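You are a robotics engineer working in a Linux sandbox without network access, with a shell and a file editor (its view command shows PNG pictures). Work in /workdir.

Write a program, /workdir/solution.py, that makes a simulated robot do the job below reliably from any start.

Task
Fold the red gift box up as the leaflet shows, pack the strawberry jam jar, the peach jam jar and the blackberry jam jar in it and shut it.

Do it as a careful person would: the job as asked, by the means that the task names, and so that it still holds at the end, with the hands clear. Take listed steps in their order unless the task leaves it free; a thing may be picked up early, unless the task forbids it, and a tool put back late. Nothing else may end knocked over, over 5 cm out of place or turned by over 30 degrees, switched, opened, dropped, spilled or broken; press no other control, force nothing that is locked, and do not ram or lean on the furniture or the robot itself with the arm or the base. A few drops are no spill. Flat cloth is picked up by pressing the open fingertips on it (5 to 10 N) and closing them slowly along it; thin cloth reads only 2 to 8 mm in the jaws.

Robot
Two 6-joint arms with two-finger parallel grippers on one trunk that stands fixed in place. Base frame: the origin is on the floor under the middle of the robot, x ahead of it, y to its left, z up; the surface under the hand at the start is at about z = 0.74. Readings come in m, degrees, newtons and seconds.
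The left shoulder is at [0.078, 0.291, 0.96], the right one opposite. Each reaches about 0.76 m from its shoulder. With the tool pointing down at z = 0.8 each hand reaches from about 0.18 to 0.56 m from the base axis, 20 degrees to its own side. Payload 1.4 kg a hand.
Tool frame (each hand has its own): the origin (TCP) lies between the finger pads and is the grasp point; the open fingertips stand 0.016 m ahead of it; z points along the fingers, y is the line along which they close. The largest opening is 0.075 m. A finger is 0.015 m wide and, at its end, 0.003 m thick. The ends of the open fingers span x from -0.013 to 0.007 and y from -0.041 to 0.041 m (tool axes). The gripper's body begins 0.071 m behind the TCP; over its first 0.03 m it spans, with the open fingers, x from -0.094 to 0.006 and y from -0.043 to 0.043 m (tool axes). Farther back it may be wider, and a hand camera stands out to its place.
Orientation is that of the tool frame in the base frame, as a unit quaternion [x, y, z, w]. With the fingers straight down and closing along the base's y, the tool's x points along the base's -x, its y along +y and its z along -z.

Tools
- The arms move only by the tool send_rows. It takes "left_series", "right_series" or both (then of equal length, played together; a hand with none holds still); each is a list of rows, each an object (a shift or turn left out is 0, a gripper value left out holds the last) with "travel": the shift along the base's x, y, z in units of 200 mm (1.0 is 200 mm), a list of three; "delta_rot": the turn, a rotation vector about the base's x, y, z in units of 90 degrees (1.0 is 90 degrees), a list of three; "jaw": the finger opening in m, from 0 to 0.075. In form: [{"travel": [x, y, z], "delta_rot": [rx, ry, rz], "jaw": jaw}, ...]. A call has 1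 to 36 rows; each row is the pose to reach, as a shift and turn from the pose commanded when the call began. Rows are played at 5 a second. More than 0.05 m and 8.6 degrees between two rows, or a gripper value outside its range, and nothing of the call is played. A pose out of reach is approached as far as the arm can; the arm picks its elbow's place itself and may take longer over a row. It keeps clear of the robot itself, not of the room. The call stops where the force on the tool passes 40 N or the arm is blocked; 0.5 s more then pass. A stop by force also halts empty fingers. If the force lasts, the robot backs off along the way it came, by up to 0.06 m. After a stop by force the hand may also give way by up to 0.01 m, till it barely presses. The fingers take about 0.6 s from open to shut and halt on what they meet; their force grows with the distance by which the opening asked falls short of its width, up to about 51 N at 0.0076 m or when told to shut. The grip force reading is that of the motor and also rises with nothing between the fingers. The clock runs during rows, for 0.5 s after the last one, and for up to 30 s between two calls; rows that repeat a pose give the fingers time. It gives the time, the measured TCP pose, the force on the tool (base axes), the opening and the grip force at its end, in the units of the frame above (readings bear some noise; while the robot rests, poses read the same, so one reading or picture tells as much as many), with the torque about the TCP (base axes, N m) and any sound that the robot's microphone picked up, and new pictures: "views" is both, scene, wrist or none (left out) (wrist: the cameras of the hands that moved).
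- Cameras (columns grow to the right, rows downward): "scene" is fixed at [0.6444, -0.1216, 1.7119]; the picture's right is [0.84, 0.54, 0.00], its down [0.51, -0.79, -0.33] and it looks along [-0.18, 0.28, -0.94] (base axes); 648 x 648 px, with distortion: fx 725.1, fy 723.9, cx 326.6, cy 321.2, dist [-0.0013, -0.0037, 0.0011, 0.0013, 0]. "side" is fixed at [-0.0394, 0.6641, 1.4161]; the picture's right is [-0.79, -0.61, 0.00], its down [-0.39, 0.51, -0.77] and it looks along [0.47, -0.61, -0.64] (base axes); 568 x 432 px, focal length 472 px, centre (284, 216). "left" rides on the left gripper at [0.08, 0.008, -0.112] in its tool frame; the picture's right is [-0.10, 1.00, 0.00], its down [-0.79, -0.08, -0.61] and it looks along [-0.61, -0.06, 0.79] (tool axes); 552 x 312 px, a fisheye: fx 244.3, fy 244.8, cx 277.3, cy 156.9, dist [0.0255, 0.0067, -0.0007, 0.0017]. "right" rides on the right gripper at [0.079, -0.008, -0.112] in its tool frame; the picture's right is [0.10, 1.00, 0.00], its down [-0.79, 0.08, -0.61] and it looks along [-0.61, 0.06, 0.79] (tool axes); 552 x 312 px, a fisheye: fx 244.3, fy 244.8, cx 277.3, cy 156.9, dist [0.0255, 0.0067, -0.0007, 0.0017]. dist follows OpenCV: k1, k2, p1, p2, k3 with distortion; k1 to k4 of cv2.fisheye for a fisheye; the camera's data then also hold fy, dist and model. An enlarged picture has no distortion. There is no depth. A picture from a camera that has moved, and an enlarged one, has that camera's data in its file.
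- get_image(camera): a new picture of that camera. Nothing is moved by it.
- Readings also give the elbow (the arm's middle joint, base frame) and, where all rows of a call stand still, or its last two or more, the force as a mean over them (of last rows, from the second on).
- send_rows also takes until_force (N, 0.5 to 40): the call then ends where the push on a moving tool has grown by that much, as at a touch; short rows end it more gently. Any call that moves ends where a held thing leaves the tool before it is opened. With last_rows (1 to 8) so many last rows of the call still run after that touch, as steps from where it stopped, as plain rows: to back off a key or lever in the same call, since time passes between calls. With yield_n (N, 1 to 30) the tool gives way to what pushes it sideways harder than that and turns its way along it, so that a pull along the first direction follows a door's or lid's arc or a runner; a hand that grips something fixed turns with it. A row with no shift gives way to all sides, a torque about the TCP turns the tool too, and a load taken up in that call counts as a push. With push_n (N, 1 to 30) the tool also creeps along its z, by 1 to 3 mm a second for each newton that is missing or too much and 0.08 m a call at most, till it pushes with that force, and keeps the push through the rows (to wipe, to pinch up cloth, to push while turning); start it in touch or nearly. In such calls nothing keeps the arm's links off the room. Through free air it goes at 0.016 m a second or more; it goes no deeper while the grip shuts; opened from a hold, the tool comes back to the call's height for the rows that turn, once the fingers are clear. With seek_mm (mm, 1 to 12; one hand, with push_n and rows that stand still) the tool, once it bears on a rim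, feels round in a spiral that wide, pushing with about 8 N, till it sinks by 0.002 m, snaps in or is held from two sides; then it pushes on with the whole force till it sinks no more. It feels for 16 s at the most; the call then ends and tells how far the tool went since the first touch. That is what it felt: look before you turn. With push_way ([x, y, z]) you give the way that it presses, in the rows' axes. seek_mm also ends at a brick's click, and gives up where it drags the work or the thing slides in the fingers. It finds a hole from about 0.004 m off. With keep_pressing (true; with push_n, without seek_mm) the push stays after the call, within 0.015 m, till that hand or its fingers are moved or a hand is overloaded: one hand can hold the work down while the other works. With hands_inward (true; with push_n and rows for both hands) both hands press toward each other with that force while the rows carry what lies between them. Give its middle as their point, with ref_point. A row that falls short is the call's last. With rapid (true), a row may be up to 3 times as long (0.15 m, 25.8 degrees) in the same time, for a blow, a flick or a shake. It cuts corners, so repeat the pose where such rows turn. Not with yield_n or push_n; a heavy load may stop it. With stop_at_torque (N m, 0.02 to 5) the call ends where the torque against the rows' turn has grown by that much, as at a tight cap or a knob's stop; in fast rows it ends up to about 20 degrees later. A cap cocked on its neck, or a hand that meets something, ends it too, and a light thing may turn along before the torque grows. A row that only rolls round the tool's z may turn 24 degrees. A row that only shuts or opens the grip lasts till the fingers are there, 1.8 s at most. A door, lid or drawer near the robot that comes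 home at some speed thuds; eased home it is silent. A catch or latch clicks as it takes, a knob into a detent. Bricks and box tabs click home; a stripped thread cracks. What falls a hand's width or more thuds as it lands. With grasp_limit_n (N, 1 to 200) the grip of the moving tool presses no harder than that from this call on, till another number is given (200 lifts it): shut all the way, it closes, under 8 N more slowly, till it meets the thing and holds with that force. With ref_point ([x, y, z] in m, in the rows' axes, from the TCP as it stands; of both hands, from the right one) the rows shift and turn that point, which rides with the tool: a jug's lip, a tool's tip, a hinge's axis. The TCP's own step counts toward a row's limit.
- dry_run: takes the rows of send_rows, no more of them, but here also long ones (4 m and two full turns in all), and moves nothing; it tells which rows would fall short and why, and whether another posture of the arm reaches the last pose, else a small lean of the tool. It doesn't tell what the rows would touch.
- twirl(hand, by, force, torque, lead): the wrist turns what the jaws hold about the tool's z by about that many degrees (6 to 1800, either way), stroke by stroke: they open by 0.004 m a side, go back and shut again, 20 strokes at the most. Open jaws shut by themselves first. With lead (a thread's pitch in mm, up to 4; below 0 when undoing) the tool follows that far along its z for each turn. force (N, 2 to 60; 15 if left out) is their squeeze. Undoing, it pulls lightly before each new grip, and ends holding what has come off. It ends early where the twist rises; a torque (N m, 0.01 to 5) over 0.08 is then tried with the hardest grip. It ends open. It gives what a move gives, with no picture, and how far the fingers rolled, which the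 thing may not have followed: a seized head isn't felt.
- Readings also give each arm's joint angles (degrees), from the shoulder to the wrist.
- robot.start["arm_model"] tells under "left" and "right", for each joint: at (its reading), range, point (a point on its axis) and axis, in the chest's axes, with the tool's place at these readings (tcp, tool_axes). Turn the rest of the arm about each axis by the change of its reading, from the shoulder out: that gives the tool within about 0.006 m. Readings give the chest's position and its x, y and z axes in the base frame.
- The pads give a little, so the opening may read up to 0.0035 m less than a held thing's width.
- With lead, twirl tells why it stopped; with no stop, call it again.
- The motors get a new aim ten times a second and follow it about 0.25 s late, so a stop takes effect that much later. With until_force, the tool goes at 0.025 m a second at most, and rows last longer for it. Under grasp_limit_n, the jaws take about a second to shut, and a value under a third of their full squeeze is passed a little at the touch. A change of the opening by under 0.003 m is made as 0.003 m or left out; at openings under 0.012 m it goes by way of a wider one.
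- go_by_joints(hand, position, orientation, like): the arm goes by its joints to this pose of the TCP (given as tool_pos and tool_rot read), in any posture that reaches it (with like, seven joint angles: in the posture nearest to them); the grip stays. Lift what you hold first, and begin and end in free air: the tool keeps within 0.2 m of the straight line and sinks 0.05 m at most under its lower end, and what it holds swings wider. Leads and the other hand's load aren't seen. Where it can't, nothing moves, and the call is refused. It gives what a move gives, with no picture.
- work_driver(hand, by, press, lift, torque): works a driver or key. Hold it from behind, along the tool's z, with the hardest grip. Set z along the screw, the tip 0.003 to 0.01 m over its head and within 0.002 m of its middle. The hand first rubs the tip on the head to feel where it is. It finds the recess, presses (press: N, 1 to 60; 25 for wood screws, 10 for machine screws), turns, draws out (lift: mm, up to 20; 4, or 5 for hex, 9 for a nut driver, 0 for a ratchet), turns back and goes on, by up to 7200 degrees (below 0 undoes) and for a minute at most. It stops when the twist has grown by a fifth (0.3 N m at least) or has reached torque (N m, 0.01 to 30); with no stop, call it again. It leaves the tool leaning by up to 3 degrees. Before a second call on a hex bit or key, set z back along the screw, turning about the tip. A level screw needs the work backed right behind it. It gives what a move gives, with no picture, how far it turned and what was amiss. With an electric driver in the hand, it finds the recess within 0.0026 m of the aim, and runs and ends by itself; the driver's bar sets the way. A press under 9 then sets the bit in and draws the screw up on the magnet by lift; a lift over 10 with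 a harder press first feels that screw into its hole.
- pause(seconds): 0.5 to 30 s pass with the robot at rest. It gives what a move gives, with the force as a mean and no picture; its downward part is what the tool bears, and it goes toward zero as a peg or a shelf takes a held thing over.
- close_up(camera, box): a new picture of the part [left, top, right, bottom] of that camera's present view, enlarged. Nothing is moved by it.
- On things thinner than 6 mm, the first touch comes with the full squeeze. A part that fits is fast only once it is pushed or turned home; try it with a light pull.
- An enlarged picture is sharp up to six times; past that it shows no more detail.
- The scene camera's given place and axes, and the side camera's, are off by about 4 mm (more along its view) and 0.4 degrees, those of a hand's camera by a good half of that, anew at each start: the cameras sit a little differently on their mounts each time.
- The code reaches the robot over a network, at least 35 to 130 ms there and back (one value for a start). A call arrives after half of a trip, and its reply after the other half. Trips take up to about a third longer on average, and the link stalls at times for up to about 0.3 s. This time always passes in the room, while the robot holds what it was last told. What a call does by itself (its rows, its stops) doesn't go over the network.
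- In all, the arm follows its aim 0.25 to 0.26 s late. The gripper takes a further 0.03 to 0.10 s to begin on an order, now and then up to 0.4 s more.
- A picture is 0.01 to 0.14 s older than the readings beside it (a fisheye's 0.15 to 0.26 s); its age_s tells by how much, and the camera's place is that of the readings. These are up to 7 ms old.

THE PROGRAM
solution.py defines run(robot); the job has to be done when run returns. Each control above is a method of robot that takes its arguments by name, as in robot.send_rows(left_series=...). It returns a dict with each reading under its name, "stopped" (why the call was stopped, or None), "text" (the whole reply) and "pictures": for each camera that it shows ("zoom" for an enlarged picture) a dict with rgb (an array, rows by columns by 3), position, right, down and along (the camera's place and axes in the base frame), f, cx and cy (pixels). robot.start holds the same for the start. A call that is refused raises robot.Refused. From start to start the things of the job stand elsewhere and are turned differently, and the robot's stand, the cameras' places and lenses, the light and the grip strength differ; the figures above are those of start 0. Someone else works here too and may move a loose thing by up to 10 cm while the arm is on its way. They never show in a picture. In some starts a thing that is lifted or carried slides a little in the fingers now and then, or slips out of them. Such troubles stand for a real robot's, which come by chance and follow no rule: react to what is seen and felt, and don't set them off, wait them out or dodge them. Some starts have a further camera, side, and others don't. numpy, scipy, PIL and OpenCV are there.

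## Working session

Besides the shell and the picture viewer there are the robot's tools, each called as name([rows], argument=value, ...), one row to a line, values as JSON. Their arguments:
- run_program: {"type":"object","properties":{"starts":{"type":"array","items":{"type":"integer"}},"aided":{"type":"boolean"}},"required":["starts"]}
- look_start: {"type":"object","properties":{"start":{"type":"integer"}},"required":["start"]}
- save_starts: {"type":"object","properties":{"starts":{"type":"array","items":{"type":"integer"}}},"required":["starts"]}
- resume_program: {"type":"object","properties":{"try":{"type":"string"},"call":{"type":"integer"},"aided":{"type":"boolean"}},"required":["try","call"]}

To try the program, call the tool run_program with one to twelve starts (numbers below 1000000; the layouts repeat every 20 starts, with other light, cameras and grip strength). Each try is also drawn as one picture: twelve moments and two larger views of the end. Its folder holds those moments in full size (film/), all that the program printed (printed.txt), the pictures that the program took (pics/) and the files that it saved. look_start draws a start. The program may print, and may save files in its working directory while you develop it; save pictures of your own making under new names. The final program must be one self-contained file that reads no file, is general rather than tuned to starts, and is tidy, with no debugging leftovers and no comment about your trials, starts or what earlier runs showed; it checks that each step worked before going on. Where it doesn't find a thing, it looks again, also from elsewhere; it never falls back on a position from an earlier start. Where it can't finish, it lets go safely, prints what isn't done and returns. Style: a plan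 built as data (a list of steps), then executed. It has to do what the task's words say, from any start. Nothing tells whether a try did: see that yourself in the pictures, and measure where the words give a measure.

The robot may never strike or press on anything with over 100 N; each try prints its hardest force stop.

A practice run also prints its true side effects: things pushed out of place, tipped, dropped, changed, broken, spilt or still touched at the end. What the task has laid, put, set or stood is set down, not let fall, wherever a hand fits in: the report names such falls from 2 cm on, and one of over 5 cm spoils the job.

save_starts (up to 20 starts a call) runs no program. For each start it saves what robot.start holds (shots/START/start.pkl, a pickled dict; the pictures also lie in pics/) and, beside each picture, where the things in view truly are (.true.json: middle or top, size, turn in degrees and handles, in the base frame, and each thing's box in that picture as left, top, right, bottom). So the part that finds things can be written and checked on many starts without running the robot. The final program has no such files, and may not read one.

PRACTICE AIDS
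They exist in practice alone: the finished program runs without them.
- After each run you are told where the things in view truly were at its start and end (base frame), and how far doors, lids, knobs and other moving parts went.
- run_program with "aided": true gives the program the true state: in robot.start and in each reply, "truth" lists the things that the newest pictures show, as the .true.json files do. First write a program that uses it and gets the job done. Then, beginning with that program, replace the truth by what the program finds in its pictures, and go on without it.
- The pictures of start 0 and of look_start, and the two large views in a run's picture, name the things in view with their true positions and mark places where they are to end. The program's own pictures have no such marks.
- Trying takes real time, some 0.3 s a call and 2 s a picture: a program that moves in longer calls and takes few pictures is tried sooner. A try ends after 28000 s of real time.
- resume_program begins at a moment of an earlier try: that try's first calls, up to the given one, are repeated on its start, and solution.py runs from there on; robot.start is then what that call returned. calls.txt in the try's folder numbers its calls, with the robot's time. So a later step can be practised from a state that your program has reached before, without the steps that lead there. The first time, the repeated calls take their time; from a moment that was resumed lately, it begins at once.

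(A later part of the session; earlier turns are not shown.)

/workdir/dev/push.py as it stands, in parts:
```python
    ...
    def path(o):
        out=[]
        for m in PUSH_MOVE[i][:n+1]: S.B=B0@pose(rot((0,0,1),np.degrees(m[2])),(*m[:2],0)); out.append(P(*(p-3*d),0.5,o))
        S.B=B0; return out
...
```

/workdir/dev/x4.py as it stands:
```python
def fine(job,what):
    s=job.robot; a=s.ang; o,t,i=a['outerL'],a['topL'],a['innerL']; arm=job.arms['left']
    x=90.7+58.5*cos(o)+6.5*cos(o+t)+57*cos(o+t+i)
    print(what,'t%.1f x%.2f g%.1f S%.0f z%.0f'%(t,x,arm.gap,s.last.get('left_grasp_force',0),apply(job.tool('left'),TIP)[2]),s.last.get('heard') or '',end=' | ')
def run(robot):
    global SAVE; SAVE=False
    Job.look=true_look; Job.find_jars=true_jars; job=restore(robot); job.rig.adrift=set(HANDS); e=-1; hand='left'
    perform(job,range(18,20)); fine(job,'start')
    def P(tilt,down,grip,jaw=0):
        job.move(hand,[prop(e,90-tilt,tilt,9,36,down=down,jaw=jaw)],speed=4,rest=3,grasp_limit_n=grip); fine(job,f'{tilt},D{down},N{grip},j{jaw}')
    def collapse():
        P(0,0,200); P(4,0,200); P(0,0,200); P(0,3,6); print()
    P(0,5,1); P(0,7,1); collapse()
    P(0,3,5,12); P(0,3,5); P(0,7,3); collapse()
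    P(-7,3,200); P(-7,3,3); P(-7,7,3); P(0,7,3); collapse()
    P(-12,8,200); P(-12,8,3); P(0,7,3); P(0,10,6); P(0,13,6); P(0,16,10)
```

```bash
cd /workdir; for s in 10 2; do echo "=== $s"; awk '/^## 5/{p=1} /^## 6/{p=0} p' runs/084_start$s/log.txt | grep -v MARK | sed 's/build_side\///' | cut -c1-170; done
```

```text
=== 10
## 5 roll the left side wall in and lock it [385. 202. -89.]
349 645s approach/travel l(-131,-23,101) e(0,-1,1) g74.9
352 648s roll_side l(-114,-8,28) e(0,-4,-1) g74.9
353 652s roll_side l(-78,-8,84) e(2,-3,0) g74.9 outerL=90 backearL=90
354 654s roll_side l(-83,-10,62) e(1,-4,-5) g46.2
355 656s roll_side l(-72,-11,52) e(1,-5,-3) g46.5 innerL=28 topL=68
356 657s roll_side l(-71,-11,45) e(1,-5,-2) g43.6 innerL=36 topL=79
357 659s roll_side l(-78,-8,37) e(0,-2,2) g29.0 innerL=56 topL=88
358 660s roll_side l(-83,-7,34) e(-0,-1,4) g18.5 innerL=75
359 662s roll_side/squeeze_side l(-89,-6,34) e(-3,1,7) g10.6 S46 frontearL=90 innerL=109 topL=71
360 664s roll_side/squeeze_side l(-88,-6,34) e(1,1,6) g8.3 S35 innerL=118 topL=62
361 666s squeeze_side/pinch l(-88,-6,34) e(1,1,6) g8.3 S34
362 667s roll_side l(-88,-6,34) e(0,1,7) g8.3 S34
363 668s let_go/release r(49,-46,37) e(1,2,-0) g2.6 S50
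364 670s let_go/release r(49,-46,37) e(1,1,0) g27.7
365 671s approach/let_go r(75,-47,82) e(-2,-0,-1) g27.7
366 675s approach/travel r(138,114,101) e(4,4,-8) g61.7 back=57
369 678s take_lid r(65,101,77) e(0,0,0) g61.7
370 680s take_lid r(66,83,86) e(4,9,-4) g14.5 back=60 lid=12 box 1,-2,-1,1,0
371 682s take_lid/pinch r(66,79,88) e(4,6,-2) g2.6 S30 back=65
372 686s action/build_side r(64,55,93) e(3,11,-0) g2.6 S31 lid=23 box 1,-3,-2,0,0
373 688s lock_side l(-89,-3,35) e(-0,2,8) g8.3 S35 lid=20 box 1,-3,-2,0,0
374 690s lock_side/squeeze_side l(-89,-5,34) e(-3,-0,7) g10.2 S44 innerL=111 topL=69 box 1,-3,-2,0,0
375 691s lock_side/squeeze_side l(-88,-5,34) e(0,0,6) g8.3 S34 innerL=118 topL=61 box 1,-3,-2,0,0
376 693s squeeze_side/pinch l(-88,-5,34) e(0,0,6) g8.3 S34 box 1,-3,-2,0,0
377 695s lock_side l(-89,-4,35) e(-0,1,7) g8.3 S35 box 1,-3,-2,0,0
378 697s lock_side/squeeze_side l(-89,-5,34) e(-3,0,7) g10.2 S44 innerL=112 topL=68 lid=19 box 1,-3,-2,0,0
379 699s lock_side/squeeze_side l(-88,-4,34) e(0,1,6) g8.3 S35 innerL=119 topL=60 box 1,-3,-2,0,0
380 700s squeeze_side/pinch l(-88,-4,34) e(0,1,6) g8.3 S35 box 1,-3,-2,0,0
381 703s lock_side l(-89,-4,34) e(-0,1,6) g8.3 S35 box 1,-3,-2,0,0
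382 705s lock_side/squeeze_side l(-89,-4,34) e(-3,1,7) g10.2 S44 innerL=112 topL=68 box 1,-3,-2,0,0
383 707s lock_side/squeeze_side l(-88,-5,33) e(0,1,6) g8.3 S35 innerL=119 topL=60 box 1,-2,-2,0,0
384 708s squeeze_side/pinch l(-88,-5,33) e(0,1,6) g8.3 S35 box 1,-2,-2,0,0
385 711s lock_side l(-89,-3,35) e(-0,3,7) g8.3 S35 box 1,-2,-2,0,0
386 713s lock_side/squeeze_side l(-89,-4,33) e(-3,1,6) g10.6 S44 innerL=112 topL=68 box 1,-2,-2,0,0
387 714s lock_side/squeeze_side l(-88,-6,33) e(1,2,6) g8.3 S35 innerL=120 topL=60 box 1,-2,-3,0,0
388 716s squeeze_side/pinch l(-88,-6,33) e(0,2,6) g8.3 S35 box 1,-2,-3,0,0
389 719s lock_side l(-89,-6,32) e(-1,1,4) g8.3 S35 box 1,-2,-3,0,0
390 721s lock_side/squeeze_side l(-89,-5,33) e(-3,2,6) g10.6 S45 innerL=113 topL=67 lid=18 box 1,-2,-3,0,0
391 723s lock_side/squeeze_side l(-88,-6,33) e(0,2,6) g8.3 S35 innerL=120 topL=60 box 1,-2,-3,0,0
392 724s squeeze_side/pinch l(-88,-6,33) e(0,2,6) g8.3 S34 box 1,-2,-3,0,0
393 727s lock_side l(-89,-4,35) e(-1,4,7) g8.3 S35 box 1,-2,-3,0,0
TROUBLE the tab did not click lock_side/expect
396 729s let_go/release l(-88,-6,33) e(2,-2,-2) g8.3 S34 box 1,-2,-3,0,0
397 731s let_go/release l(-88,-4,33) e(1,-2,-2) g33.3 front=83 outerL=88 backearL=89 innerL=97 lid=16 box 1,-2,-2,0,0
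398 732s recover/let_go l(-88,-23,84) e(2,4,2) g33.3 outerR=18 frontearL=87 outerL=52 backearL=87 innerL=69 lid=14 box 1,-4,-1,1,0
399 733s let_go/release r(68,47,93) e(3,2,-1) g2.6 S31 box 0,-3,-1,1,0
400 735s let_go/release r(67,51,94) e(2,3,0) g27.4 lid=9 box -1,-4,-2,0,0
401 737s recover/let_go r(130,58,127) e(0,2,-1) g27.4 box 4,-6,-6,0,0
   LOOK 403 [-0.1 -0.  -0.2] 0.77 front earL:87+7 calls 2
UNFINISHED {'front': 83, 'tuck': 33, 'back': 74, 'lid': 9, 'innerR': 23, 'innerL': 64, 'back earR': 85, 'front earR': 92, 'outerR': 17, 'topR': 51, 'back earL': 87, 'fron
## 5 roll the left side wall in and lock it [380. 197. -96.]
405 743s clamp_front/travel l(-215,10,150) e(-1,-1,0) g33.3 topL=48 tuck=16
406 746s approach/travel r(79,-58,93) e(2,-3,-2) g30.4
409 749s clamp_front/take r(68,-54,64) e(-2,0,1) g30.4 back=74
410 751s clamp_front/take r(52,-50,35) e(1,1,1) g30.4
411 753s take/pinch r(51,-50,36) e(-1,1,2) g2.6 S30 back=73 box -0,2,-1,1,0
412 755s clamp_front r(50,-48,36) e(-3,0,2) g2.6 S50 front=89 box -0,2,-1,1,0
413 759s approach/travel l(-131,-27,124) e(1,0,-1) g74.6 box -0,2,-1,1,0
   LOOK 415 [-0.  -0.3  0.5] 0.85 topL:48+15 calls 2
416 762s roll_side l(-103,-9,62) e(0,-4,-0) g74.6
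417 764s roll_side l(-78,-7,85) e(2,-1,1) g74.6 frontearL=90 outerL=90 backearL=90
418 766s roll_side l(-84,-9,62) e(1,-3,-5) g46.2 frontearL=92
419 768s roll_side l(-73,-12,51) e(1,-6,-3) g46.2
420 770s roll_side l(-72,-10,43) e(1,-5,-4) g43.2 outerL=89 backearL=89 innerL=72 topL=50
421 771s roll_side l(-80,-8,34) e(-1,-2,-1) g29.0 outerL=88 innerL=87 topL=63
422 773s roll_side l(-84,-7,31) e(-0,-1,1) g18.5 frontearL=91 outerL=89 innerL=96 topL=70
423 774s roll_side/squeeze_side l(-89,-6,31) e(-2,-0,4) g9.9 S50 front=90 outerL=90 backearL=90 innerL=106 topL=74 box 2,1,-0,2,1
424 776s roll_side/squeeze_side l(-89,-7,31) e(1,0,3) g8.3 S50 frontearL=90 innerL=113 topL=67 box 2,2,-0,2,1
425 778s squeeze_side/pinch l(-88,-6,31) e(1,0,3) g8.9 S8
426 779s roll_side l(-88,-6,31) e(0,0,4) g8.9 S9
427 780s let_go/release r(51,-46,36) e(1,1,0) g2.6 S50
428 782s let_go/release r(49,-47,37) e(-1,1,1) g27.7
429 783s approach/let_go r(79,-47,83) e(-1,0,1) g27.7
430 786s approach/travel r(136,73,119) e(1,-1,-5) g43.6
433 789s take_lid r(64,69,92) e(-0,-0,2) g43.6
434 792s take_lid r(62,72,94) e(-3,3,4) g13.5
435 794s take_lid/pinch r(62,71,94) e(-3,2,4) g2.3 S30
436 797s action/build_side r(59,53,97) e(-2,9,4) g2.3 S30 lid=23 box 1,-3,-2,0,0
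437 800s lock_side l(-89,-4,31) e(1,1,4) g9.2 S9 lid=22 box 1,-3,-2,0,0
438 802s lock_side/squeeze_side l(-88,-5,30) e(-2,-2,2) g9.9 S50 innerL=108 topL=72 box 1,-4,-1,0,0
439 803s lock_side/squeeze_side l(-88,-4,30) e(1,-2,2) g8.3 S50 innerL=115 topL=65 lid=21 box 1,-4,-1,0,0
440 805s squeeze_side/pinch l(-88,-4,30) e(1,-2,3) g9.2 S6 lid=18 box 1,-4,-1,1,0
441 807s lock_side l(-88,-4,28) e(1,-2,1) g9.6 S5 innerL=101 topL=79 box 1,-4,-1,0,0
   !! {'heard': 'click'}
442 809s lock_side/squeeze_side l(-89,-5,27) e(-2,-3,0) g9.9 S50 innerL=97 topL=84 lid=16 box 2,-4,-1,0,0
443 810s lock_side/squeeze_side l(-89,-5,27) e(1,-3,-0) g8.6 S50 innerL=102 topL=79 lid=14 box 2,-4,-1,0,0
444 812s squeeze_side/pinch l(-88,-5,28) e(1,-3,-0) g9.2 S11 box 1,-4,-1,1,0
445 814s lock_side l(-88,-4,28) e(1,-2,1) g8.9 S28 lid=12 box 1,-4,-1,0,0
446 817s lean_lid_back r(61,57,97) e(-1,-0,5) g2.3 S30 lid=-6 box 1,-3,-1,0,0
## 5 roll the right side wall in and lock it [382. 196. -97.]
448 819s let_go/release r(62,57,97) e(0,0,-0) g2.3 S30 box 1,-3,-1,0,0
449 821s let_go/release r(61,56,98) e(0,-1,1) g27.4 lid=-1 box 1,-3,-1,1,0
450 822s approach/let_go r(134,66,129) e(-0,2,-1) g27.4 back=88 box 1,-3,-1,1,0
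451 827s approach/travel r(134,-16,96) e(2,0,-0) g74.9 box 1,-3,-1,1,0
454 830s roll_side r(116,-3,23) e(-0,0,0) g74.9 frontearR=88
455 834s roll_side r(81,-3,86) e(1,-1,0) g74.9 outerR=84 backearR=89 box 0,0,-0,2,1
456 836s roll_side r(87,-9,59) e(3,-4,-8) g46.2 frontearR=90 outerR=81
457 838s roll_side r(72,-9,53) e(-1,-4,-2) g46.2 outerR=89 innerR=31 topR=68
458 840s roll_side r(70,-9,47) e(-2,-4,-0) g43.2 outerR=90 innerR=35 topR=78 backearR=90
459 841s roll_side r(77,-7,38) e(-2,-2,2) g30.0 innerR=43 topR=98
460 842s roll_side r(81,-6,37) e(-2,1,7) g20.1 innerR=57 topR=99
461 844s roll_side/squeeze_side r(80,-9,45) e(-6,-1,18) g16.8 S50 r(-2,3,-1) frontearR=93 innerR=70 topR=91 backearR=93 innerL=100 topL=81 box -1,2,1,5,3
462 846s roll_side/squeeze_side r(85,-7,40) e(-4,1,12) g11.2 S50 frontearR=92 innerR=101 topR=71 innerL=101 topL=79 box -2,2,1,1,0
463 847s roll_side/squeeze_side r(85,-8,43) e(-3,3,16) g9.2 S50 frontearR=90 innerR=112 topR=68 backearR=90 box -3,4,2,3,2
464 849s roll_side/squeeze_side r(86,-7,39) e(-4,1,12) g8.3 S50 innerR=119 topR=60 box -3,3,1,0,0
465 850s squeeze_side/pinch r(86,-7,39) e(-4,1,12) g8.9 S8 box -3,3,1,0,0
466 852s roll_side r(86,-7,39) e(-5,1,11) g8.9 S8 box -3,3,1,0,0
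   !! {'heard': 'click'}
467 854s lock_side r(85,-8,32) e(-5,0,4) g9.6 S8 innerR=98 topR=82 box -3,3,1,0,0
468 855s lock_side r(86,-8,31) e(-5,1,4) g8.9 S27 box -3,3,1,0,0
=== 2
## 5 roll the left side wall in and lock it [385. 201. -91.]
345 633s approach/travel l(-130,-26,99) e(1,-3,-0) g75.1
   LOOK 347 [-0.2  0.   0.2] 0.90 innerL:19-13 topL:49+13 calls 2
348 636s roll_side l(-115,-8,27) e(1,-4,-1) g75.1
349 640s roll_side l(-77,-7,85) e(3,-2,1) g75.1 outerL=90 backearL=90
350 642s roll_side l(-81,-8,63) e(3,-3,-4) g45.9
351 644s roll_side l(-71,-9,53) e(2,-4,-2) g45.9 topL=68 innerL=27
352 646s roll_side l(-70,-9,46) e(2,-4,-1) g42.9 topL=77 innerL=37
353 647s roll_side l(-77,-6,37) e(1,-1,1) g28.4 topL=85 innerL=61 backearL=89
354 649s roll_side l(-83,-4,32) e(1,1,2) g20.5 frontearL=92 outerL=89 topL=88 innerL=74
355 651s roll_side/squeeze_side l(-87,-4,32) e(-2,3,5) g10.0 S52 frontearL=90 outerL=90 topL=72 innerL=108
356 652s roll_side/squeeze_side l(-87,-3,32) e(2,3,4) g8.4 S49 topL=65 innerL=115
357 654s squeeze_side/pinch l(-87,-3,32) e(2,3,4) g8.9 S9
358 655s roll_side l(-87,-3,32) e(2,3,4) g8.9 S9
359 656s let_go/release r(49,-46,34) e(1,1,-0) g2.7 S53
360 658s let_go/release r(47,-45,34) e(-1,2,0) g27.5 topL=66 innerL=114
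361 659s approach/let_go r(74,-45,81) e(-3,1,1) g27.5
362 663s approach/travel r(138,110,101) e(4,-0,-7) g62.6 back=57
365 666s take_lid r(65,100,76) e(0,-1,-1) g59.7
366 668s take_lid r(64,72,89) e(-0,2,-1) g13.5 topL=67 back=69 innerL=112
367 670s take_lid/pinch r(65,72,89) e(0,1,-1) g2.4 S32 back=71 lid=4
368 674s action/build_side r(64,56,90) e(2,9,-3) g2.4 S33 lid=22 box 1,-6,-3,0,0
369 676s lock_side l(-87,-4,24) e(3,-2,-4) g9.7 S4 box 2,-7,-3,0,0
370 678s lock_side/squeeze_side l(-87,-5,23) e(-0,-5,-4) g9.7 S53 r(-1,-3,-0) topL=70 innerL=110 box 3,-8,-2,1,0
371 679s lock_side/squeeze_side l(-87,-5,23) e(2,-7,-5) g8.4 S52 topL=65 innerL=115 box 2,-9,-2,1,0
372 681s squeeze_side/pinch l(-87,-5,23) e(2,-7,-5) g9.2 S6 box 2,-9,-2,1,0
373 683s lock_side l(-87,-5,23) e(2,-8,-5) g9.2 S6 box 2,-11,-2,0,0
374 685s lock_side/squeeze_side l(-88,-5,24) e(-1,-9,-3) g9.7 S53 topL=69 innerL=111 lid=21 box 3,-11,-2,1,0
375 686s lock_side/squeeze_side l(-87,-6,23) e(3,-8,-4) g8.4 S53 topL=63 innerL=117 box 2,-10,-2,1,0
376 688s squeeze_side/pinch l(-87,-5,23) e(2,-9,-5) g8.9 S12 lid=19 box 2,-11,-2,1,0
377 691s lock_side l(-88,-3,23) e(3,-9,-5) g9.2 S11 topL=74 innerL=107 lid=16 box 3,-12,-1,0,0
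378 693s lock_side/squeeze_side l(-88,-5,22) e(-0,-11,-5) g9.7 S53 topL=79 innerL=102 box 3,-12,-1,1,0
379 694s lock_side/squeeze_side l(-88,-5,22) e(3,-10,-6) g8.4 S53 topL=74 innerL=107 box 3,-11,-1,1,0
380 696s squeeze_side/pinch l(-87,-5,22) e(2,-10,-6) g9.2 S6 box 2,-11,-1,1,0
381 698s lock_side l(-88,-4,22) e(3,-10,-5) g9.2 S6 lid=15 box 3,-12,-1,0,0
382 700s lock_side/squeeze_side l(-88,-5,22) e(-0,-11,-5) g9.5 S53 r(-2,-3,1) topL=77 innerL=103 box 3,-12,-1,1,0
383 702s lock_side/squeeze_side l(-87,-5,22) e(2,-11,-6) g8.4 S53 topL=72 innerL=108 box 2,-12,-1,1,0
384 703s squeeze_side/pinch l(-87,-5,22) e(2,-11,-6) g8.9 S14 box 2,-12,-1,1,0
385 706s lock_side l(-87,-4,22) e(2,-10,-5) g9.2 S14 topL=76 innerL=104 box 2,-12,-1,0,0
   !! {'heard': 'click'}
386 708s lock_side/squeeze_side l(-88,-5,22) e(-1,-11,-5) g9.7 S53 topL=80 innerL=100 box 3,-12,-1,1,0
387 710s lock_side/squeeze_side l(-87,-5,21) e(2,-10,-7) g8.4 S53 topL=76 innerL=104 lid=13 box 2,-11,-1,1,0
388 711s squeeze_side/pinch l(-87,-6,21) e(2,-10,-7) g9.2 S8 box 2,-11,-2,1,0
389 713s lock_side l(-87,-4,22) e(2,-10,-6) g8.9 S30 box 2,-12,-1,1,0
390 716s lean_lid_back r(65,58,91) e(2,-5,-2) g2.4 S32 lid=-6 box 2,-10,0,1,0
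## 5 roll the right side wall in and lock it [386. 200. -91.]
392 718s let_go/release r(65,57,91) e(0,-1,0) g2.4 S32 box 2,-10,0,1,0
393 720s let_go/release r(66,55,90) e(1,-3,-1) g27.3 lid=-1 box 2,-10,0,1,0
394 722s approach/let_go r(136,66,125) e(-1,2,0) g27.3 back=88 wingR=-2 box 2,-10,0,1,0
395 726s approach/travel r(130,-12,105) e(1,0,-0) g74.8 box 2,-10,0,1,0
398 729s roll_side r(114,-6,30) e(0,-1,-0) g74.8
399 732s roll_side r(81,-7,79) e(2,-3,-6) g74.8 outerR=83 backearR=89
400 734s roll_side r(85,-9,60) e(1,-4,-7) g46.4 outerR=87
401 737s roll_side r(73,-8,52) e(-1,-2,-2) g46.2 outerR=90 topR=68 innerR=29 backearR=90
402 738s roll_side r(72,-7,46) e(-1,-2,-1) g43.5 topR=79 innerR=34
403 740s roll_side r(78,-6,38) e(-1,-0,3) g28.4 topR=98 innerR=42
404 741s roll_side r(84,-6,38) e(-0,1,8) g18.4 innerR=59
405 743s roll_side/squeeze_side r(82,-6,44) e(-6,2,17) g16.7 S48 r(-1,3,-1) frontearR=95 topR=92 innerR=69 backearR=94 box -4,2,1,4,2
406 745s roll_side/squeeze_side r(88,-5,39) e(-3,2,12) g8.4 S47 frontearR=90 topR=69 innerR=111 backearR=90 box -4,2,0,0,0
407 746s squeeze_side/pinch r(88,-5,39) e(-3,2,12) g9.2 S9 box -4,2,0,0,0
   !! {'heard': 'click'}
408 748s roll_side r(88,-5,37) e(-3,2,10) g9.5 S6 topR=81 innerR=99 box -4,2,0,0,0
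409 749s lock_side r(88,-5,35) e(-3,2,8) g8.9 S29 box -4,2,0,0,0
```

```bash
cd /workdir; for s in 0 13; do echo "=== $s"; awk '/^## 5/{p=1} /^## 6/{p=0} /in sight/{p=0} p' runs/084_start$s/log.txt | grep -v "MARK\|LOOK\|UNFIN" | sed 's/build_side\///; s/squeeze_side/sq/; s/lock_side/lk/; s/roll_side/rl/' | grep -v "^[0-9]* [0-9]*s \(approach\|let_go/rel\|clamp\|take/\)" | cut -c1-130 | awk 'NR<=34 || (NR>45 && NR<80)'; done
```

```text
=== 0
## 5 roll the left side wall in and lock it [385. 202. -90.]
349 662s rl l(-115,-5,25) e(1,-1,1) g74.5 frontearL=92
350 665s rl l(-80,-5,84) e(0,-0,-1) g74.5 outerL=86 frontearL=90
351 667s rl l(-82,-9,63) e(2,-4,-4) g45.9 outerL=90 backearL=89
352 670s rl l(-72,-9,52) e(2,-4,-3) g45.9 topL=57 innerL=41
353 671s rl l(-71,-8,46) e(2,-4,-1) g42.8 topL=68 innerL=48
354 673s rl l(-77,-6,36) e(1,-0,1) g29.9 topL=77 innerL=68
355 674s rl l(-83,-5,33) e(1,1,2) g19.7 frontearL=91 innerL=85 topR=50
356 676s rl/sq l(-87,-4,32) e(-2,2,5) g9.9 S51 frontearL=90 topL=72 innerL=108
357 677s rl/sq l(-87,-4,32) e(1,2,5) g8.2 S50 topL=64 innerL=115
358 679s sq/pinch l(-87,-4,32) e(1,2,5) g8.8 S8
359 680s rl l(-87,-3,33) e(1,2,5) g8.8 S8
366 692s take_lid r(65,101,75) e(0,-1,-1) g62.6
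367 694s take_lid r(65,73,88) e(1,2,-2) g14.3 back=69
368 696s take_lid/pinch r(65,73,89) e(0,2,-1) g2.4 S30 back=72
369 700s action/build_side r(63,48,93) e(1,4,-0) g2.4 S31 topL=66 innerL=114 lid=8 wingR=-1 box 1,-4,-2,0,0
370 702s lk l(-87,-2,29) e(1,2,1) g9.2 S6 topL=70 innerL=110 lid=9 box 1,-4,-2,0,0
371 704s lk/sq l(-88,-4,29) e(-0,-0,2) g9.5 S51 topL=74 innerL=106 box 3,-4,-2,1,0
372 706s lk/sq l(-87,-4,28) e(2,2,1) g8.5 S51 topL=69 innerL=111 box 2,-3,-2,1,0
373 707s sq/pinch l(-87,-4,28) e(2,1,1) g9.2 S6 box 2,-3,-2,1,0
374 710s lk l(-87,-4,28) e(2,1,1) g9.2 S6 box 2,-3,-2,0,0
375 711s lk/sq l(-87,-4,29) e(0,-0,2) g9.5 S51 r(0,-3,1) topL=73 innerL=108 box 3,-4,-2,1,0
376 713s lk/sq l(-87,-4,28) e(2,1,0) g8.5 S50 topL=68 innerL=112 front=90 box 2,-3,-2,1,0
377 714s sq/pinch l(-87,-4,28) e(2,1,0) g8.8 S11 box 2,-3,-2,1,0
378 717s lk l(-87,-3,29) e(2,2,1) g8.8 S12 box 2,-3,-2,0,0
379 720s lk/sq l(-87,-4,29) e(0,-0,2) g9.5 S51 r(0,-3,1) topL=72 innerL=109 box 3,-4,-2,1,0
380 721s lk/sq l(-87,-4,28) e(3,2,1) g8.5 S51 topL=66 innerL=114 box 3,-3,-2,1,0
381 723s sq/pinch l(-88,-4,28) e(3,1,1) g9.2 S6 box 3,-3,-2,1,0
382 725s lk l(-88,-3,29) e(3,2,1) g9.2 S6 box 3,-3,-2,0,0
383 727s lk/sq l(-87,-4,29) e(1,0,2) g9.5 S50 r(0,-3,0) topL=70 innerL=110 box 4,-4,-2,1,0
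384 728s lk/sq l(-87,-4,28) e(3,1,0) g8.5 S51 topL=65 innerL=115 box 3,-3,-2,1,0
385 730s sq/pinch l(-88,-4,28) e(3,1,0) g8.8 S13 box 3,-3,-2,0,0
386 733s lk l(-87,-3,29) e(3,2,1) g8.8 S13 box 3,-3,-2,0,0
387 736s lk/sq l(-88,-4,28) e(1,-0,1) g9.5 S51 r(0,-3,0) topL=71 innerL=110 box 4,-4,-2,1,0
416 775s bring/take r(52,-50,33) e(-0,1,-1) g30.6
418 781s bring/carry r(49,-50,35) e(-2,2,2) g2.7 S31 back=71 box -8,10,11,1,0
420 784s bring/let_go r(80,-58,79) e(0,-1,-1) g27.5 box 3,-1,0,0,0
## 5 roll the left side wall in and lock it [385. 200. -89.]
437 810s rl l(-104,-7,61) e(0,-2,-0) g75.1
438 812s rl l(-77,-8,84) e(3,-2,-1) g75.1 outerL=90 frontearL=89 backearL=89
439 814s rl l(-82,-10,62) e(2,-4,-5) g46.2 frontearL=91
440 817s rl l(-73,-10,52) e(1,-4,-3) g46.2 outerL=88
441 818s rl l(-71,-10,44) e(2,-4,-3) g43.5 outerL=90 topL=45 innerL=75
442 820s rl l(-80,-8,35) e(-0,-2,0) g29.2 outerL=87 topL=57 innerL=92 backearL=88
443 821s rl l(-83,-6,31) e(1,-0,1) g19.4 outerL=89 frontearL=89 topL=63 innerL=102
444 823s rl/sq l(-87,-6,30) e(-2,0,3) g9.9 S51 outerL=90 topL=69 innerL=111 backearL=90
445 824s rl/sq l(-88,-5,30) e(2,0,3) g8.2 S50 topL=61 innerL=119 front=90 box 2,0,-0,1,1
446 826s sq/pinch l(-88,-5,30) e(2,1,3) g8.8 S8 box 2,0,-0,1,1
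447 827s rl l(-88,-5,31) e(2,1,3) g8.8 S8 box 2,0,-0,1,1
454 838s take_lid r(64,74,87) e(0,-1,-1) g45.6
455 840s take_lid r(64,74,89) e(-1,2,-1) g14.6
456 842s take_lid/pinch r(63,74,89) e(-1,2,-1) g2.4 S31
457 846s action/build_side r(62,47,93) e(-0,4,0) g2.4 S32 topL=63 innerL=117 lid=7 box 1,-2,-2,0,0
458 848s lk l(-87,-4,31) e(2,2,3) g8.8 S9 topL=64 innerL=116 lid=8 box 1,-2,-2,0,0
459 850s lk/sq l(-87,-4,30) e(1,1,4) g9.5 S51 r(0,-3,1) topL=68 innerL=112 box 3,-2,-1,1,0
460 852s lk/sq l(-88,-5,29) e(3,2,2) g8.2 S51 topL=63 innerL=117 box 3,-1,-2,0,0
461 853s sq/pinch l(-88,-5,29) e(3,2,2) g8.8 S6 box 3,-1,-2,0,0
462 856s lk l(-88,-4,31) e(3,3,3) g8.8 S7 box 3,-1,-2,0,0
463 858s lk/sq l(-88,-5,30) e(1,1,3) g9.2 S52 r(0,-3,1) topL=67 innerL=113 box 4,-2,-2,1,0
464 859s lk/sq l(-87,-5,30) e(4,2,2) g8.2 S51 topL=62 innerL=118 box 3,-1,-2,0,0
465 861s sq/pinch l(-87,-5,30) e(3,2,2) g8.8 S11 box 3,-1,-2,0,0
466 864s lk l(-87,-4,30) e(4,3,3) g8.8 S11 topL=65 innerL=115 box 3,-1,-2,0,0
467 866s lk/sq l(-87,-5,30) e(2,1,3) g9.5 S51 r(1,-3,0) topL=69 innerL=111 box 4,-2,-2,1,0
468 867s lk/sq l(-88,-4,29) e(4,3,2) g8.2 S51 topL=64 innerL=116 box 4,-1,-2,0,0
469 869s sq/pinch l(-88,-4,29) e(3,3,2) g9.2 S6 box 4,-1,-2,0,0
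470 871s lk l(-88,-3,30) e(4,4,3) g9.2 S6 box 4,-1,-2,0,0
471 873s lk/sq l(-87,-5,30) e(2,1,3) g9.2 S51 r(0,-3,0) topL=69 innerL=111 box 4,-2,-2,1,0
472 875s lk/sq l(-88,-5,29) e(4,2,2) g8.2 S50 topL=63 innerL=116 box 4,-1,-2,0,0
=== 13
## 5 roll the left side wall in and lock it [391. 199. -90.]
327 592s rl l(-116,-5,25) e(1,-3,0) g74.5 frontearL=91 box 1,-2,-0,0,0
328 596s rl l(-78,-4,87) e(3,-0,3) g74.5 outerL=90 backearL=90 box 1,-2,-0,1,0
329 598s rl l(-83,-6,64) e(1,-3,-3) g45.6 frontearL=92 outerL=90 backearL=89 box 1,-2,-0,0,0
330 600s rl l(-72,-7,53) e(2,-3,-2) g45.6 outerL=90 innerL=28 topL=68 backearL=90 box 1,-2,-0,0,0
331 602s rl l(-71,-6,45) e(2,-3,-2) g42.9 innerL=41 topL=75 box 1,-2,-0,0,0
332 604s rl l(-78,-4,37) e(2,-0,2) g29.7 innerL=61 topL=82 box 1,-2,-0,0,0
333 605s rl l(-83,-2,33) e(1,1,3) g19.4 innerL=77 topL=84 box 1,-2,-0,0,0
334 607s rl/sq l(-87,-2,33) e(-1,3,6) g10.0 S55 frontearL=90 innerL=107 topL=73 box 1,-2,-1,1,0
335 608s rl/sq l(-87,-2,33) e(1,3,5) g8.4 S55 innerL=114 topL=66 box 1,-2,-1,0,0
336 610s sq/pinch l(-87,-3,33) e(1,3,5) g9.2 S6 innerL=110 topL=70
337 611s rl l(-87,-2,33) e(1,3,5) g9.2 S6
344 621s take_lid r(62,103,76) e(-1,-1,-0) g60.5 innerL=107 box 0,-2,-1,1,0
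345 624s take_lid r(63,74,90) e(-0,2,-1) g13.8 back=70 topL=74 box 0,-2,-1,1,0
346 626s take_lid/pinch r(63,73,90) e(-0,2,-1) g2.4 S28 back=72 box 0,-2,-1,1,0
347 629s action/build_side r(62,57,92) e(1,9,-1) g2.4 S28 innerL=106 topL=75 lid=23 box 1,-6,-3,0,0
348 632s lk l(-87,-1,29) e(2,2,1) g9.5 S8 box 1,-6,-3,0,0
349 634s lk/sq l(-87,-1,29) e(1,-1,2) g9.7 S55 innerL=104 topL=77 box 3,-7,-2,1,0
350 635s lk/sq l(-88,-3,29) e(3,0,1) g8.4 S55 innerL=109 topL=71 box 3,-6,-3,0,0
351 636s sq/pinch l(-88,-3,29) e(3,0,1) g9.2 S7 box 3,-6,-3,0,0
352 639s lk l(-89,-2,29) e(2,1,1) g9.2 S7 box 3,-6,-3,0,0
353 640s lk/sq l(-87,-2,28) e(1,-1,1) g9.7 S55 r(-0,-3,0) innerL=105 topL=75 box 3,-7,-2,1,0
354 642s lk/sq l(-88,-1,29) e(3,-0,1) g8.4 S55 innerL=110 topL=70 box 3,-7,-2,0,0
355 644s sq/pinch l(-88,-2,29) e(3,-0,1) g9.2 S9 box 3,-7,-3,0,0
356 646s lk l(-88,-2,27) e(3,0,-0) g9.2 S10 box 3,-7,-3,0,0
357 648s lk/sq l(-87,-1,27) e(2,-2,0) g9.7 S55 innerL=106 topL=74 box 4,-8,-2,1,0
358 650s lk/sq l(-89,-2,27) e(3,-1,-0) g8.4 S55 innerL=111 topL=69 box 4,-7,-2,0,0
359 651s sq/pinch l(-89,-2,28) e(3,-1,0) g9.2 S6 box 4,-7,-2,0,0
360 654s lk l(-89,-0,28) e(3,-0,-0) g9.2 S7 box 4,-7,-2,0,0
361 656s lk/sq l(-87,-2,28) e(2,-2,1) g9.5 S55 innerL=108 topL=73 box 4,-8,-2,1,0
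362 657s lk/sq l(-89,-1,27) e(4,-1,-0) g8.4 S55 innerL=113 topL=67 box 4,-8,-2,0,0
363 658s sq/pinch l(-89,-1,27) e(3,-1,-0) g8.9 S14 box 4,-8,-2,0,0
364 661s lk l(-88,-0,27) e(4,-0,-0) g8.9 S14 box 4,-8,-2,0,0
365 664s lk/sq l(-87,-1,27) e(2,-2,0) g9.5 S55 r(-0,-3,0) innerL=110 topL=71 box 4,-8,-2,1,0
395 708s rl l(-72,-8,44) e(2,-4,-3) g43.2 innerL=69 topL=53 box 2,-1,-1,0,0
396 710s rl l(-80,-6,36) e(1,-2,1) g29.7 outerL=87 innerL=82 topL=66 box 2,-1,-1,0,0
397 711s rl l(-84,-4,31) e(1,0,1) g18.9 frontearL=89 outerL=89 innerL=92 topL=73 box 2,-1,-1,0,0
398 713s rl/sq l(-88,-4,31) e(-0,1,4) g10.0 S55 outerL=90 innerL=108 topL=72 backearL=90 box 3,-1,-1,1,0
399 714s rl/sq l(-88,-5,31) e(2,1,3) g8.4 S55 innerL=116 topL=64 box 3,-0,-1,1,0
400 716s sq/pinch l(-88,-4,31) e(2,1,3) g8.9 S9 box 3,-0,-1,0,0
401 717s rl l(-88,-4,31) e(2,1,3) g8.9 S10 box 3,-0,-1,0,0
408 728s take_lid r(63,68,90) e(-0,-2,-1) g44.6 innerL=112 topL=68
409 730s take_lid r(60,72,92) e(-3,2,1) g14.6
410 732s take_lid/pinch r(60,71,92) e(-3,1,1) g2.4 S28 back=70 lid=13
411 736s action/build_side r(59,57,94) e(-1,8,1) g2.4 S29 innerL=110 topL=70 lid=24 box 2,-7,-3,0,0
412 738s lk l(-88,-4,28) e(2,-1,0) g9.2 S8 box 2,-7,-3,0,0
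413 740s lk/sq l(-87,-5,28) e(-0,-3,1) g9.7 S55 innerL=106 topL=74 box 3,-6,-2,1,0
414 741s lk/sq l(-88,-4,28) e(2,-3,0) g8.4 S55 innerL=112 topL=68 box 3,-6,-2,0,0
415 743s sq/pinch l(-88,-4,28) e(2,-3,0) g9.2 S7 box 3,-6,-2,1,0
416 745s lk l(-88,-4,28) e(2,-2,-0) g9.2 S7 box 3,-6,-2,0,0
417 747s lk/sq l(-87,-5,27) e(0,-3,1) g9.7 S55 innerL=110 topL=70 box 3,-6,-2,1,0
418 748s lk/sq l(-88,-4,28) e(3,-3,0) g8.4 S55 innerL=115 topL=64 box 3,-6,-2,0,0
419 750s sq/pinch l(-88,-5,28) e(3,-3,0) g8.9 S9 box 3,-6,-2,1,0
420 752s lk l(-88,-4,26) e(3,-3,-1) g9.2 S10 innerL=114 topL=66 lid=22 box 3,-7,-2,0,0
421 755s lk/sq l(-88,-5,26) e(1,-4,-1) g9.7 S55 innerL=109 topL=71 box 4,-7,-2,1,0
422 756s lk/sq l(-89,-5,27) e(3,-4,-1) g8.4 S55 innerL=115 topL=65 box 4,-7,-2,1,0
423 758s sq/pinch l(-89,-5,27) e(3,-4,-1) g9.2 S6 lid=19 box 4,-7,-2,1,0
424 760s lk l(-89,-4,26) e(3,-3,-1) g9.2 S7 innerL=114 topL=66 box 4,-7,-2,0,0
425 762s lk/sq l(-88,-4,26) e(1,-5,-1) g9.5 S55 innerL=109 topL=72 lid=18 box 4,-8,-1,1,0
426 763s lk/sq l(-89,-4,26) e(3,-5,-1) g8.4 S55 innerL=114 topL=66 box 4,-7,-1,0,0
427 765s sq/pinch l(-88,-6,27) e(3,-5,-1) g8.9 S14 box 4,-7,-2,1,0
428 768s lk l(-89,-3,26) e(3,-4,-2) g8.9 S14 innerL=111 topL=69 lid=17 box 4,-8,-1,0,0
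429 770s lk/sq l(-87,-4,26) e(1,-6,-1) g9.7 S56 innerL=106 topL=74 box 4,-8,-1,1,0
430 771s lk/sq l(-88,-3,26) e(3,-5,-2) g8.4 S55 innerL=111 topL=69 box 4,-8,-1,0,0
431 773s sq/pinch l(-88,-3,26) e(3,-5,-2) g9.2 S9 box 4,-8,-1,1,0
432 775s lk l(-89,-3,26) e(3,-4,-2) g9.2 S9 box 4,-8,-1,0,0
TROUBLE the tab did not click lk/expect
437 780s recover/let_go l(-89,-26,74) e(0,4,0) g34.3 back=82 box 4,-8,-1,1,0
```

```bash
cd /workdir; cat dev/from.sh dev/mk.sh; for s in 0 13 2 10 16; do echo == $s; grep -B1 "^## \(5\|6 move\|6 take the s\|3 crease\)" runs/084_start$s/log.txt | cut -c1-80 | head -14; done; awk '/^## 4 crease/{p=1} /^## 5/{p=0} p' runs/084_start0/log.txt | cut -c1-150;  awk '/^## 4 crease/{p=1} /^## 5/{p=0} p' runs/084_start13/log.txt | cut -c1-150
```

```text
# usage: from.sh ["STOP list"]  -> builds a solution that resumes where the mark was made
cd /workdir; cat > dev/x4.py <<F
STOP[:]=[$1]
def run(robot):
    job=restore(robot); go(job,job.robot.step)
F
sh dev/mk.sh x4
cd /workdir; cat src/[a-y]_*.py dev/aid.py dev/$1.py > solution.py
== 0
MARK  277 510.0
## 3 crease the right side flap [382. 222. -88.]
--
MARK  345 655.8
## 5 roll the left side wall in and lock it [385. 202. -90.]
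--
MARK  401 753.9
## 5 roll the left side wall in and lock it [375. 194. -99.]
--
MARK  410 764.0
## 5 move the box to where the hands can work on it [ 373.  194. -100.]
--
MARK  423 786.5
## 5 roll the left side wall in and lock it [385. 200. -89.]
== 13
MARK  259 455.2
## 3 crease the right side flap [379. 224. -89.]
--
MARK  323 587.0
## 5 roll the left side wall in and lock it [391. 199. -90.]
--
MARK  378 678.4
## 5 roll the left side wall in and lock it [385. 196. -92.]
--
MARK  442 784.4
## 5 roll the right side wall in and lock it [383. 192. -95.]
--
MARK  491 850.9
## 5 roll the right side wall in and lock it [383. 192. -95.]
== 2
MARK  280 497.4
## 3 crease the right side flap [378. 222. -89.]
--
MARK  344 630.6
## 5 roll the left side wall in and lock it [385. 201. -91.]
--
MARK  391 717.4
## 5 roll the right side wall in and lock it [386. 200. -91.]
--
MARK  410 750.5
## 6 move the box to where the hands can work on it [375. 199. -91.]
--
MARK  420 767.6
## 6 take the strawberry jam jar [386. 109. -84.]
== 10
MARK  277 499.0
## 3 crease the right side flap [379. 220. -89.]
--
MARK  348 642.5
## 5 roll the left side wall in and lock it [385. 202. -89.]
--
MARK  404 739.0
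## 5 roll the left side wall in and lock it [380. 197. -96.]
--
MARK  447 818.1
## 5 roll the right side wall in and lock it [382. 196. -97.]
--
MARK  469 856.5
## 6 move the box to where the hands can work on it [378. 195. -98.]
== 16
MARK  266 467.6
## 3 crease the right side flap [391. 206. -89.]
--
MARK  286 497.8
## 3 crease the right side flap [391. 206. -89.]
--
MARK  313 538.6
## 3 crease the right side flap [392. 206. -90.]
--
MARK  340 579.0
## 3 crease the right side flap [392. 206. -90.]
--
MARK  366 618.9
## 3 crease the right side flap [393. 206. -90.]
## 4 crease the left side flap [384. 203. -89.]
328 620s approach/travel l(-204,-28,62) e(0,0,-0) g59.8
331 622s action/crease_top l(-191,-20,38) e(-0,0,0) g59.8
332 623s action/crease_top l(-181,-16,22) e(-0,-1,0) g59.8
333 628s action/crease_top l(-70,-11,109) e(-3,2,-0) g59.8 outerL=66 topL=10 innerL=50
334 634s action/crease_top l(-139,-7,42) e(-4,1,-1) g8.2 outerL=37 topL=-1 innerL=20
335 635s crease_top/settle l(-138,-7,42) e(-3,1,-1) g8.2
336 636s crease_top/settle l(-138,-7,43) e(-3,1,-1) g8.2
337 637s crease_top/settle l(-138,-7,43) e(-1,1,-1) g8.2 outerL=38 innerL=18
338 638s action/crease_top l(-138,-7,42) e(-3,2,-1) g3.1 outerL=39 topL=-2 innerL=11
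339 645s crease_top/pinch l(-138,-7,42) e(-3,2,-1) g3.1 S5
340 650s action/crease_top l(-150,-7,7) e(-0,1,3) g4.1 S10 outerL=-0 topL=69 innerL=39
341 652s action/crease_top l(-135,-6,29) e(-5,0,0) g29.9 outerL=18 topL=40 innerL=29
342 654s action/crease_top l(-133,-36,106) e(3,4,-1) g29.6 outerL=19 topL=34 innerL=27
MARK  345 655.8
## 4 crease the left side flap [390. 200. -90.]
307 558s approach/travel l(-206,-24,59) e(0,1,-1) g59.9 box 0,-2,-1,0,0
310 560s action/crease_top l(-191,-17,38) e(-0,0,1) g59.9 box 0,-2,-1,0,0
311 562s action/crease_top l(-181,-13,22) e(-1,-1,1) g59.9 box 0,-2,-1,0,0
312 566s action/crease_top l(-71,-9,108) e(-3,2,-1) g59.9 outerL=66 innerL=49 topL=10 box 0,-2,-1,0,0
313 571s action/crease_top l(-138,-6,42) e(-3,0,-2) g8.1 outerL=39 innerL=18 topL=-1 box 0,-2,-1,0,0
314 572s crease_top/settle l(-138,-7,42) e(-2,0,-1) g8.1
315 573s crease_top/settle l(-137,-7,43) e(-2,0,-1) g8.1 innerL=17
316 575s action/crease_top l(-137,-7,43) e(-1,0,0) g3.0 outerL=42 innerL=6
317 576s crease_top/pinch l(-137,-7,43) e(-0,0,1) g2.2 S55
318 581s action/crease_top l(-148,-6,6) e(2,1,1) g2.2 S55 outerL=-0 topL=99
319 584s action/crease_top l(-134,-7,29) e(-4,-2,1) g29.7 outerL=19 innerL=19 topL=51
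320 585s action/crease_top l(-134,-35,106) e(3,3,-0) g29.7 outerL=20
MARK  323 587.0
```

```bash
cd /workdir
python3 - <<'E'
import sys; sys.path.insert(0,'dev')
from ed import *
help(sub); help(between)
E
cat dev/ed.py; awk '/^## 3 crease/{p++} p==1||p==2' runs/084_start16/log.txt | cut -c1-170; awk '/^## 3 crease/{p=1} /^## 4/{p=0} p' runs/084_start13/log.txt | cut -c1-150
```

```text
Help on function sub in module ed:

sub(f, a, b, n=1)

Help on function between in module ed:

between(f, a, b, new)

def sub(f,a,b,n=1):
    f='/workdir/src/'+f+'.py'; s=open(f).read(); assert a in s,(f,a); open(f,'w').write(s.replace(a,b) if n==0 else s.replace(a,b,n))
def between(f,a,b,new):
    f='/workdir/src/'+f+'.py'; s=open(f).read(); i=s.index(a); j=s.index(b,i) if b else len(s); open(f,'w').write(s[:i]+new+s[j:])
## 3 crease the right side flap [391. 206. -89.]
267 472s approach/travel r(194,-25,81) e(0,1,-1) g60.2
270 474s action/crease_top r(178,-15,59) e(-1,2,1) g60.2
271 476s action/crease_top r(169,-11,42) e(1,0,-0) g60.2
272 480s action/crease_top r(68,-13,108) e(1,-1,-1) g60.2
273 485s action/crease_top r(133,-5,45) e(-1,1,1) g8.8
274 486s crease_top/settle r(135,-7,42) e(1,-2,-2) g8.8
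275 487s crease_top/settle r(134,-5,44) e(-1,1,-0) g8.8
276 488s action/crease_top r(136,-5,43) e(0,1,0) g3.8
277 490s crease_top/pinch r(136,-5,43) e(0,2,0) g0.0
TROUBLE the right fingers shut to 0.0 mm crease_top/pinch/expect
280 492s recover/let_go r(171,-29,78) e(0,-1,-1) g0.0
281 493s let_go/release l(-53,-47,34) e(0,0,0) g2.4 S55
282 495s let_go/release l(-52,-46,34) e(0,-0,0) g27.3 front=83
283 496s recover/let_go l(-79,-46,79) e(1,3,-1) g27.3
   LOOK 285 [ 0.1 -0.1  0.5] 0.96 innerR:48-15 topR:0+16 calls 2
UNFINISHED {'front': 83, 'tuck': 22, 'back': 56, 'lid': 1, 'innerR': 33, 'innerL': 25, 'back earR': 86, 'front earR': 92, 'outerR': -1, 'topR': 16}
MARK  286 497.8
## 3 crease the right side flap [391. 206. -89.]
287 501s clamp_front/travel r(214,12,151) e(0,1,1) g0.0 back=55
288 503s approach/travel l(-76,-57,93) e(-1,-0,-1) g30.4
   LOOK 290 [ 0.  -0.   0.5] 0.94 innerR:48-13 topR:0+14 calls 2
291 505s clamp_front/take l(-69,-56,63) e(1,-0,-0) g30.4
292 507s clamp_front/take l(-52,-53,34) e(-0,-2,1) g30.4
293 510s take/pinch l(-52,-52,33) e(-1,-0,-1) g2.8 S29
294 511s crease_top/clamp_front l(-52,-48,34) e(-1,-1,-0) g2.4 S56 front=90
295 514s approach/travel r(193,-24,81) e(-1,0,-0) g59.8
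298 516s action/crease_top r(180,-14,58) e(0,1,1) g59.8
299 518s action/crease_top r(170,-12,40) e(1,-2,-1) g59.8
300 522s action/crease_top r(69,-13,109) e(2,-2,-0) g59.8
301 527s action/crease_top r(134,-3,46) e(-2,2,2) g7.7 topR=0
302 528s crease_top/settle r(135,-4,45) e(-0,1,1) g7.7
303 530s action/crease_top r(137,-3,44) e(-0,2,1) g3.2
304 531s crease_top/pinch r(137,-3,44) e(-0,2,1) g0.0
TROUBLE the right fingers shut to 0.0 mm crease_top/pinch/expect
307 532s recover/let_go r(174,-26,76) e(2,-0,-3) g0.0
308 534s let_go/release l(-52,-47,34) e(-0,0,-0) g2.4 S56
309 536s let_go/release l(-52,-47,34) e(-0,0,0) g27.3 front=83
310 537s recover/let_go l(-80,-46,79) e(1,2,-2) g27.3
   LOOK 312 [0.5 0.4 0.3] 0.96 innerR:48-17 topR:0+18 calls 2
UNFINISHED {'front': 83, 'tuck': 22, 'back': 57, 'lid': 1, 'innerR': 31, 'innerL': 25, 'back earR': 86, 'front earR': 92, 'outerR': -1, 'topR': 18}
MARK  313 538.6
## 3 crease the right side flap [379. 224. -89.]
260 459s approach/travel r(205,-21,60) e(-1,2,0) g59.7 box 0,-2,-0,0,0
263 462s action/crease_top r(190,-13,37) e(-1,1,0) g59.7 box 0,-2,-0,0,0
264 463s action/crease_top r(181,-9,20) e(0,0,-0) g59.7 box 0,-2,-0,0,0
265 468s action/crease_top r(70,-10,110) e(3,-0,1) g59.7 outerR=65 topR=11 innerR=50 box 0,-2,-0,0,0
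266 472s action/crease_top r(135,-3,43) e(1,1,-1) g7.6 outerR=40 topR=-2 innerR=17 box 0,-2,-0,1,0
267 474s action/crease_top r(138,-3,41) e(2,1,-2) g3.5 outerR=39 innerR=12 box 0,-2,-0,0,0
268 475s crease_top/pinch r(137,-4,41) e(1,0,-1) g2.2 S55 topR=3 innerR=4 box 0,-2,-0,1,0
269 480s action/crease_top r(146,-4,8) e(-2,1,4) g2.2 S55 outerR=2 topR=98
270 482s action/crease_top r(133,-4,26) e(5,-2,-2) g29.7 outerR=19 topR=51 innerR=16 box 0,-2,-0,0,0
271 484s action/crease_top r(132,-34,108) e(-4,1,2) g29.4 outerR=21 innerR=18 box 0,-2,-0,0,0
MARK  274 485.7
```

```bash
cd /workdir; awk '/^## 1/{p=1} /^## 3 crease/{p=0} p' runs/084_start16/log.txt | grep -n "^##\|innerR\|TROUB\|UNFIN\|LOOK\|push_blank\|carry" | cut -c1-190 | head -70; grep -h "lift_flap" runs/084_start*/log.txt | grep -o "inner[LR]=[0-9]*" | awk -F= '{if($2>50)print $2}' | sort -n | tr '\n' ' '
```

```text
1:## 1 move the box to where the hands can work on it [472. 194. -76.]
2:49 99s push_blank/travel l(-185,55,40) e(1,2,-1) g0.0
3:52 101s bring/push_blank l(-186,53,8) e(-1,-2,-1) g0.0
4:53 102s bring/push_blank l(-185,53,1) e(-1,-1,1) g0.0
5:54 108s bring/push_blank l(-186,45,-0) e(0,3,-0) g0.0 box 40,-44,33,1,0
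6:55 110s bring/push_blank l(-183,50,34) e(3,3,-1) g0.0 box 40,-44,33,1,0
7:TROUBLE the box did not get to where it is wanted bring/expect
9:## 1 lift the front wall off the table [439. 144. -43.]
21:TROUBLE out of the left arm's reach lift_flap/move/move/solve
25:## 1 fold the front wall up [437. 142. -43.]
39:## 2 move the box to where the hands can work on it [440. 138. -44.]
40:103 181s bring/carry l(38,-54,37) e(3,-1,-0) g2.8 S28 box -52,-22,19,1,0
44:## 2 lift the tuck flap off the table [388. 159. -25.]
60:UNFINISHED {'front': 78, 'tuck': -1}
62:## 2 lift the tuck flap off the table [395. 168. -25.]
81:## 2 fold the back wall up [395. 168. -25.]
98:## 3 move the box to where the hands can work on it [395. 168. -25.]
99:172 314s bring/carry l(17,67,177) e(1,2,-1) g2.4 S29 outerL=0 back=77 box -28,46,-65,1,0
103:## 3 lift the right side flap off the table [389. 223. -90.]
109:185 338s action/lift_flap l(186,1,6) e(-1,1,-1) g54.9 S7 innerR=2 box 4,1,-0,1,0
110:186 339s action/lift_flap l(186,2,9) e(-0,2,-1) g54.9 S7 innerR=7 box 4,1,-0,1,0
111:187 340s action/lift_flap l(185,3,12) e(-0,3,0) g54.9 S7 innerR=12 box 4,1,-0,1,0
112:188 341s action/lift_flap l(185,3,16) e(0,3,0) g54.2 S12 innerR=19 box 4,1,-0,1,0
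113:189 343s action/lift_flap l(182,3,21) e(-1,3,0) g54.2 S12 innerR=29 box 4,1,-0,1,0
114:190 344s action/lift_flap l(177,3,26) e(-1,3,1) g54.2 S12 innerR=41 box 4,1,-0,1,0
115:191 346s action/lift_flap l(170,3,30) e(-3,2,1) g54.2 S12 outerR=-0 innerR=56 box 4,1,-0,1,0
116:192 348s action/lift_flap l(173,2,35) e(-0,2,3) g36.7 S0 innerR=26 box 4,1,-0,0,0
119:   LOOK 196 [ 0.3 -0.2  0.2] 0.71 innerR:26-32 calls 2
120:UNFINISHED {'front': 68, 'tuck': 21, 'back': 72, 'lid': 4, 'innerR': -6}
122:## 3 lift the right side flap off the table [389. 219. -90.]
126:203 365s action/lift_flap l(183,4,6) e(2,2,2) g51.4 S10 innerR=25 box 7,-1,-0,1,0
128:205 367s action/lift_flap l(182,3,6) e(-1,1,-0) g51.4 S9 innerR=27 box 7,-1,-0,1,0
129:206 368s action/lift_flap l(181,4,9) e(-1,2,-1) g51.4 S9 innerR=32 box 7,-1,-0,1,0
130:207 369s action/lift_flap l(181,4,12) e(-1,2,-0) g51.4 S8 innerR=38 box 7,-1,-0,1,0
131:208 371s action/lift_flap l(180,5,15) e(-0,3,0) g50.8 S14 innerR=45 box 7,-1,-0,1,0
132:209 372s action/lift_flap l(177,5,19) e(-1,3,-0) g50.4 S12 innerR=55 box 7,-1,-0,0,0
133:210 373s action/lift_flap l(173,5,24) e(-2,3,0) g49.7 S8 innerR=67 box 7,-1,-0,1,0
134:211 375s action/lift_flap l(167,4,28) e(-2,2,-0) g47.9 S8 innerR=83 box 7,-1,-0,1,0
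136:213 378s action/lift_flap l(148,-1,35) e(0,4,5) g19.9 S2 back=71 topR=10 innerR=102 box 28,0,2,0,0
138:214 380s action/lift_flap l(161,1,38) e(1,4,7) g74.9 topR=1 innerR=48 box 16,1,1,1,0
141:## 3 lift the left side flap off the table [390. 204. -89.]
158:## 3 fold the right back ear in [390. 206. -89.]
170:## 3 fold the right front ear in [390. 205. -89.]
54 55 55 55 55 56 56 56 56 56 56 56 56 56 56 57 57 57 67 83 102 
```

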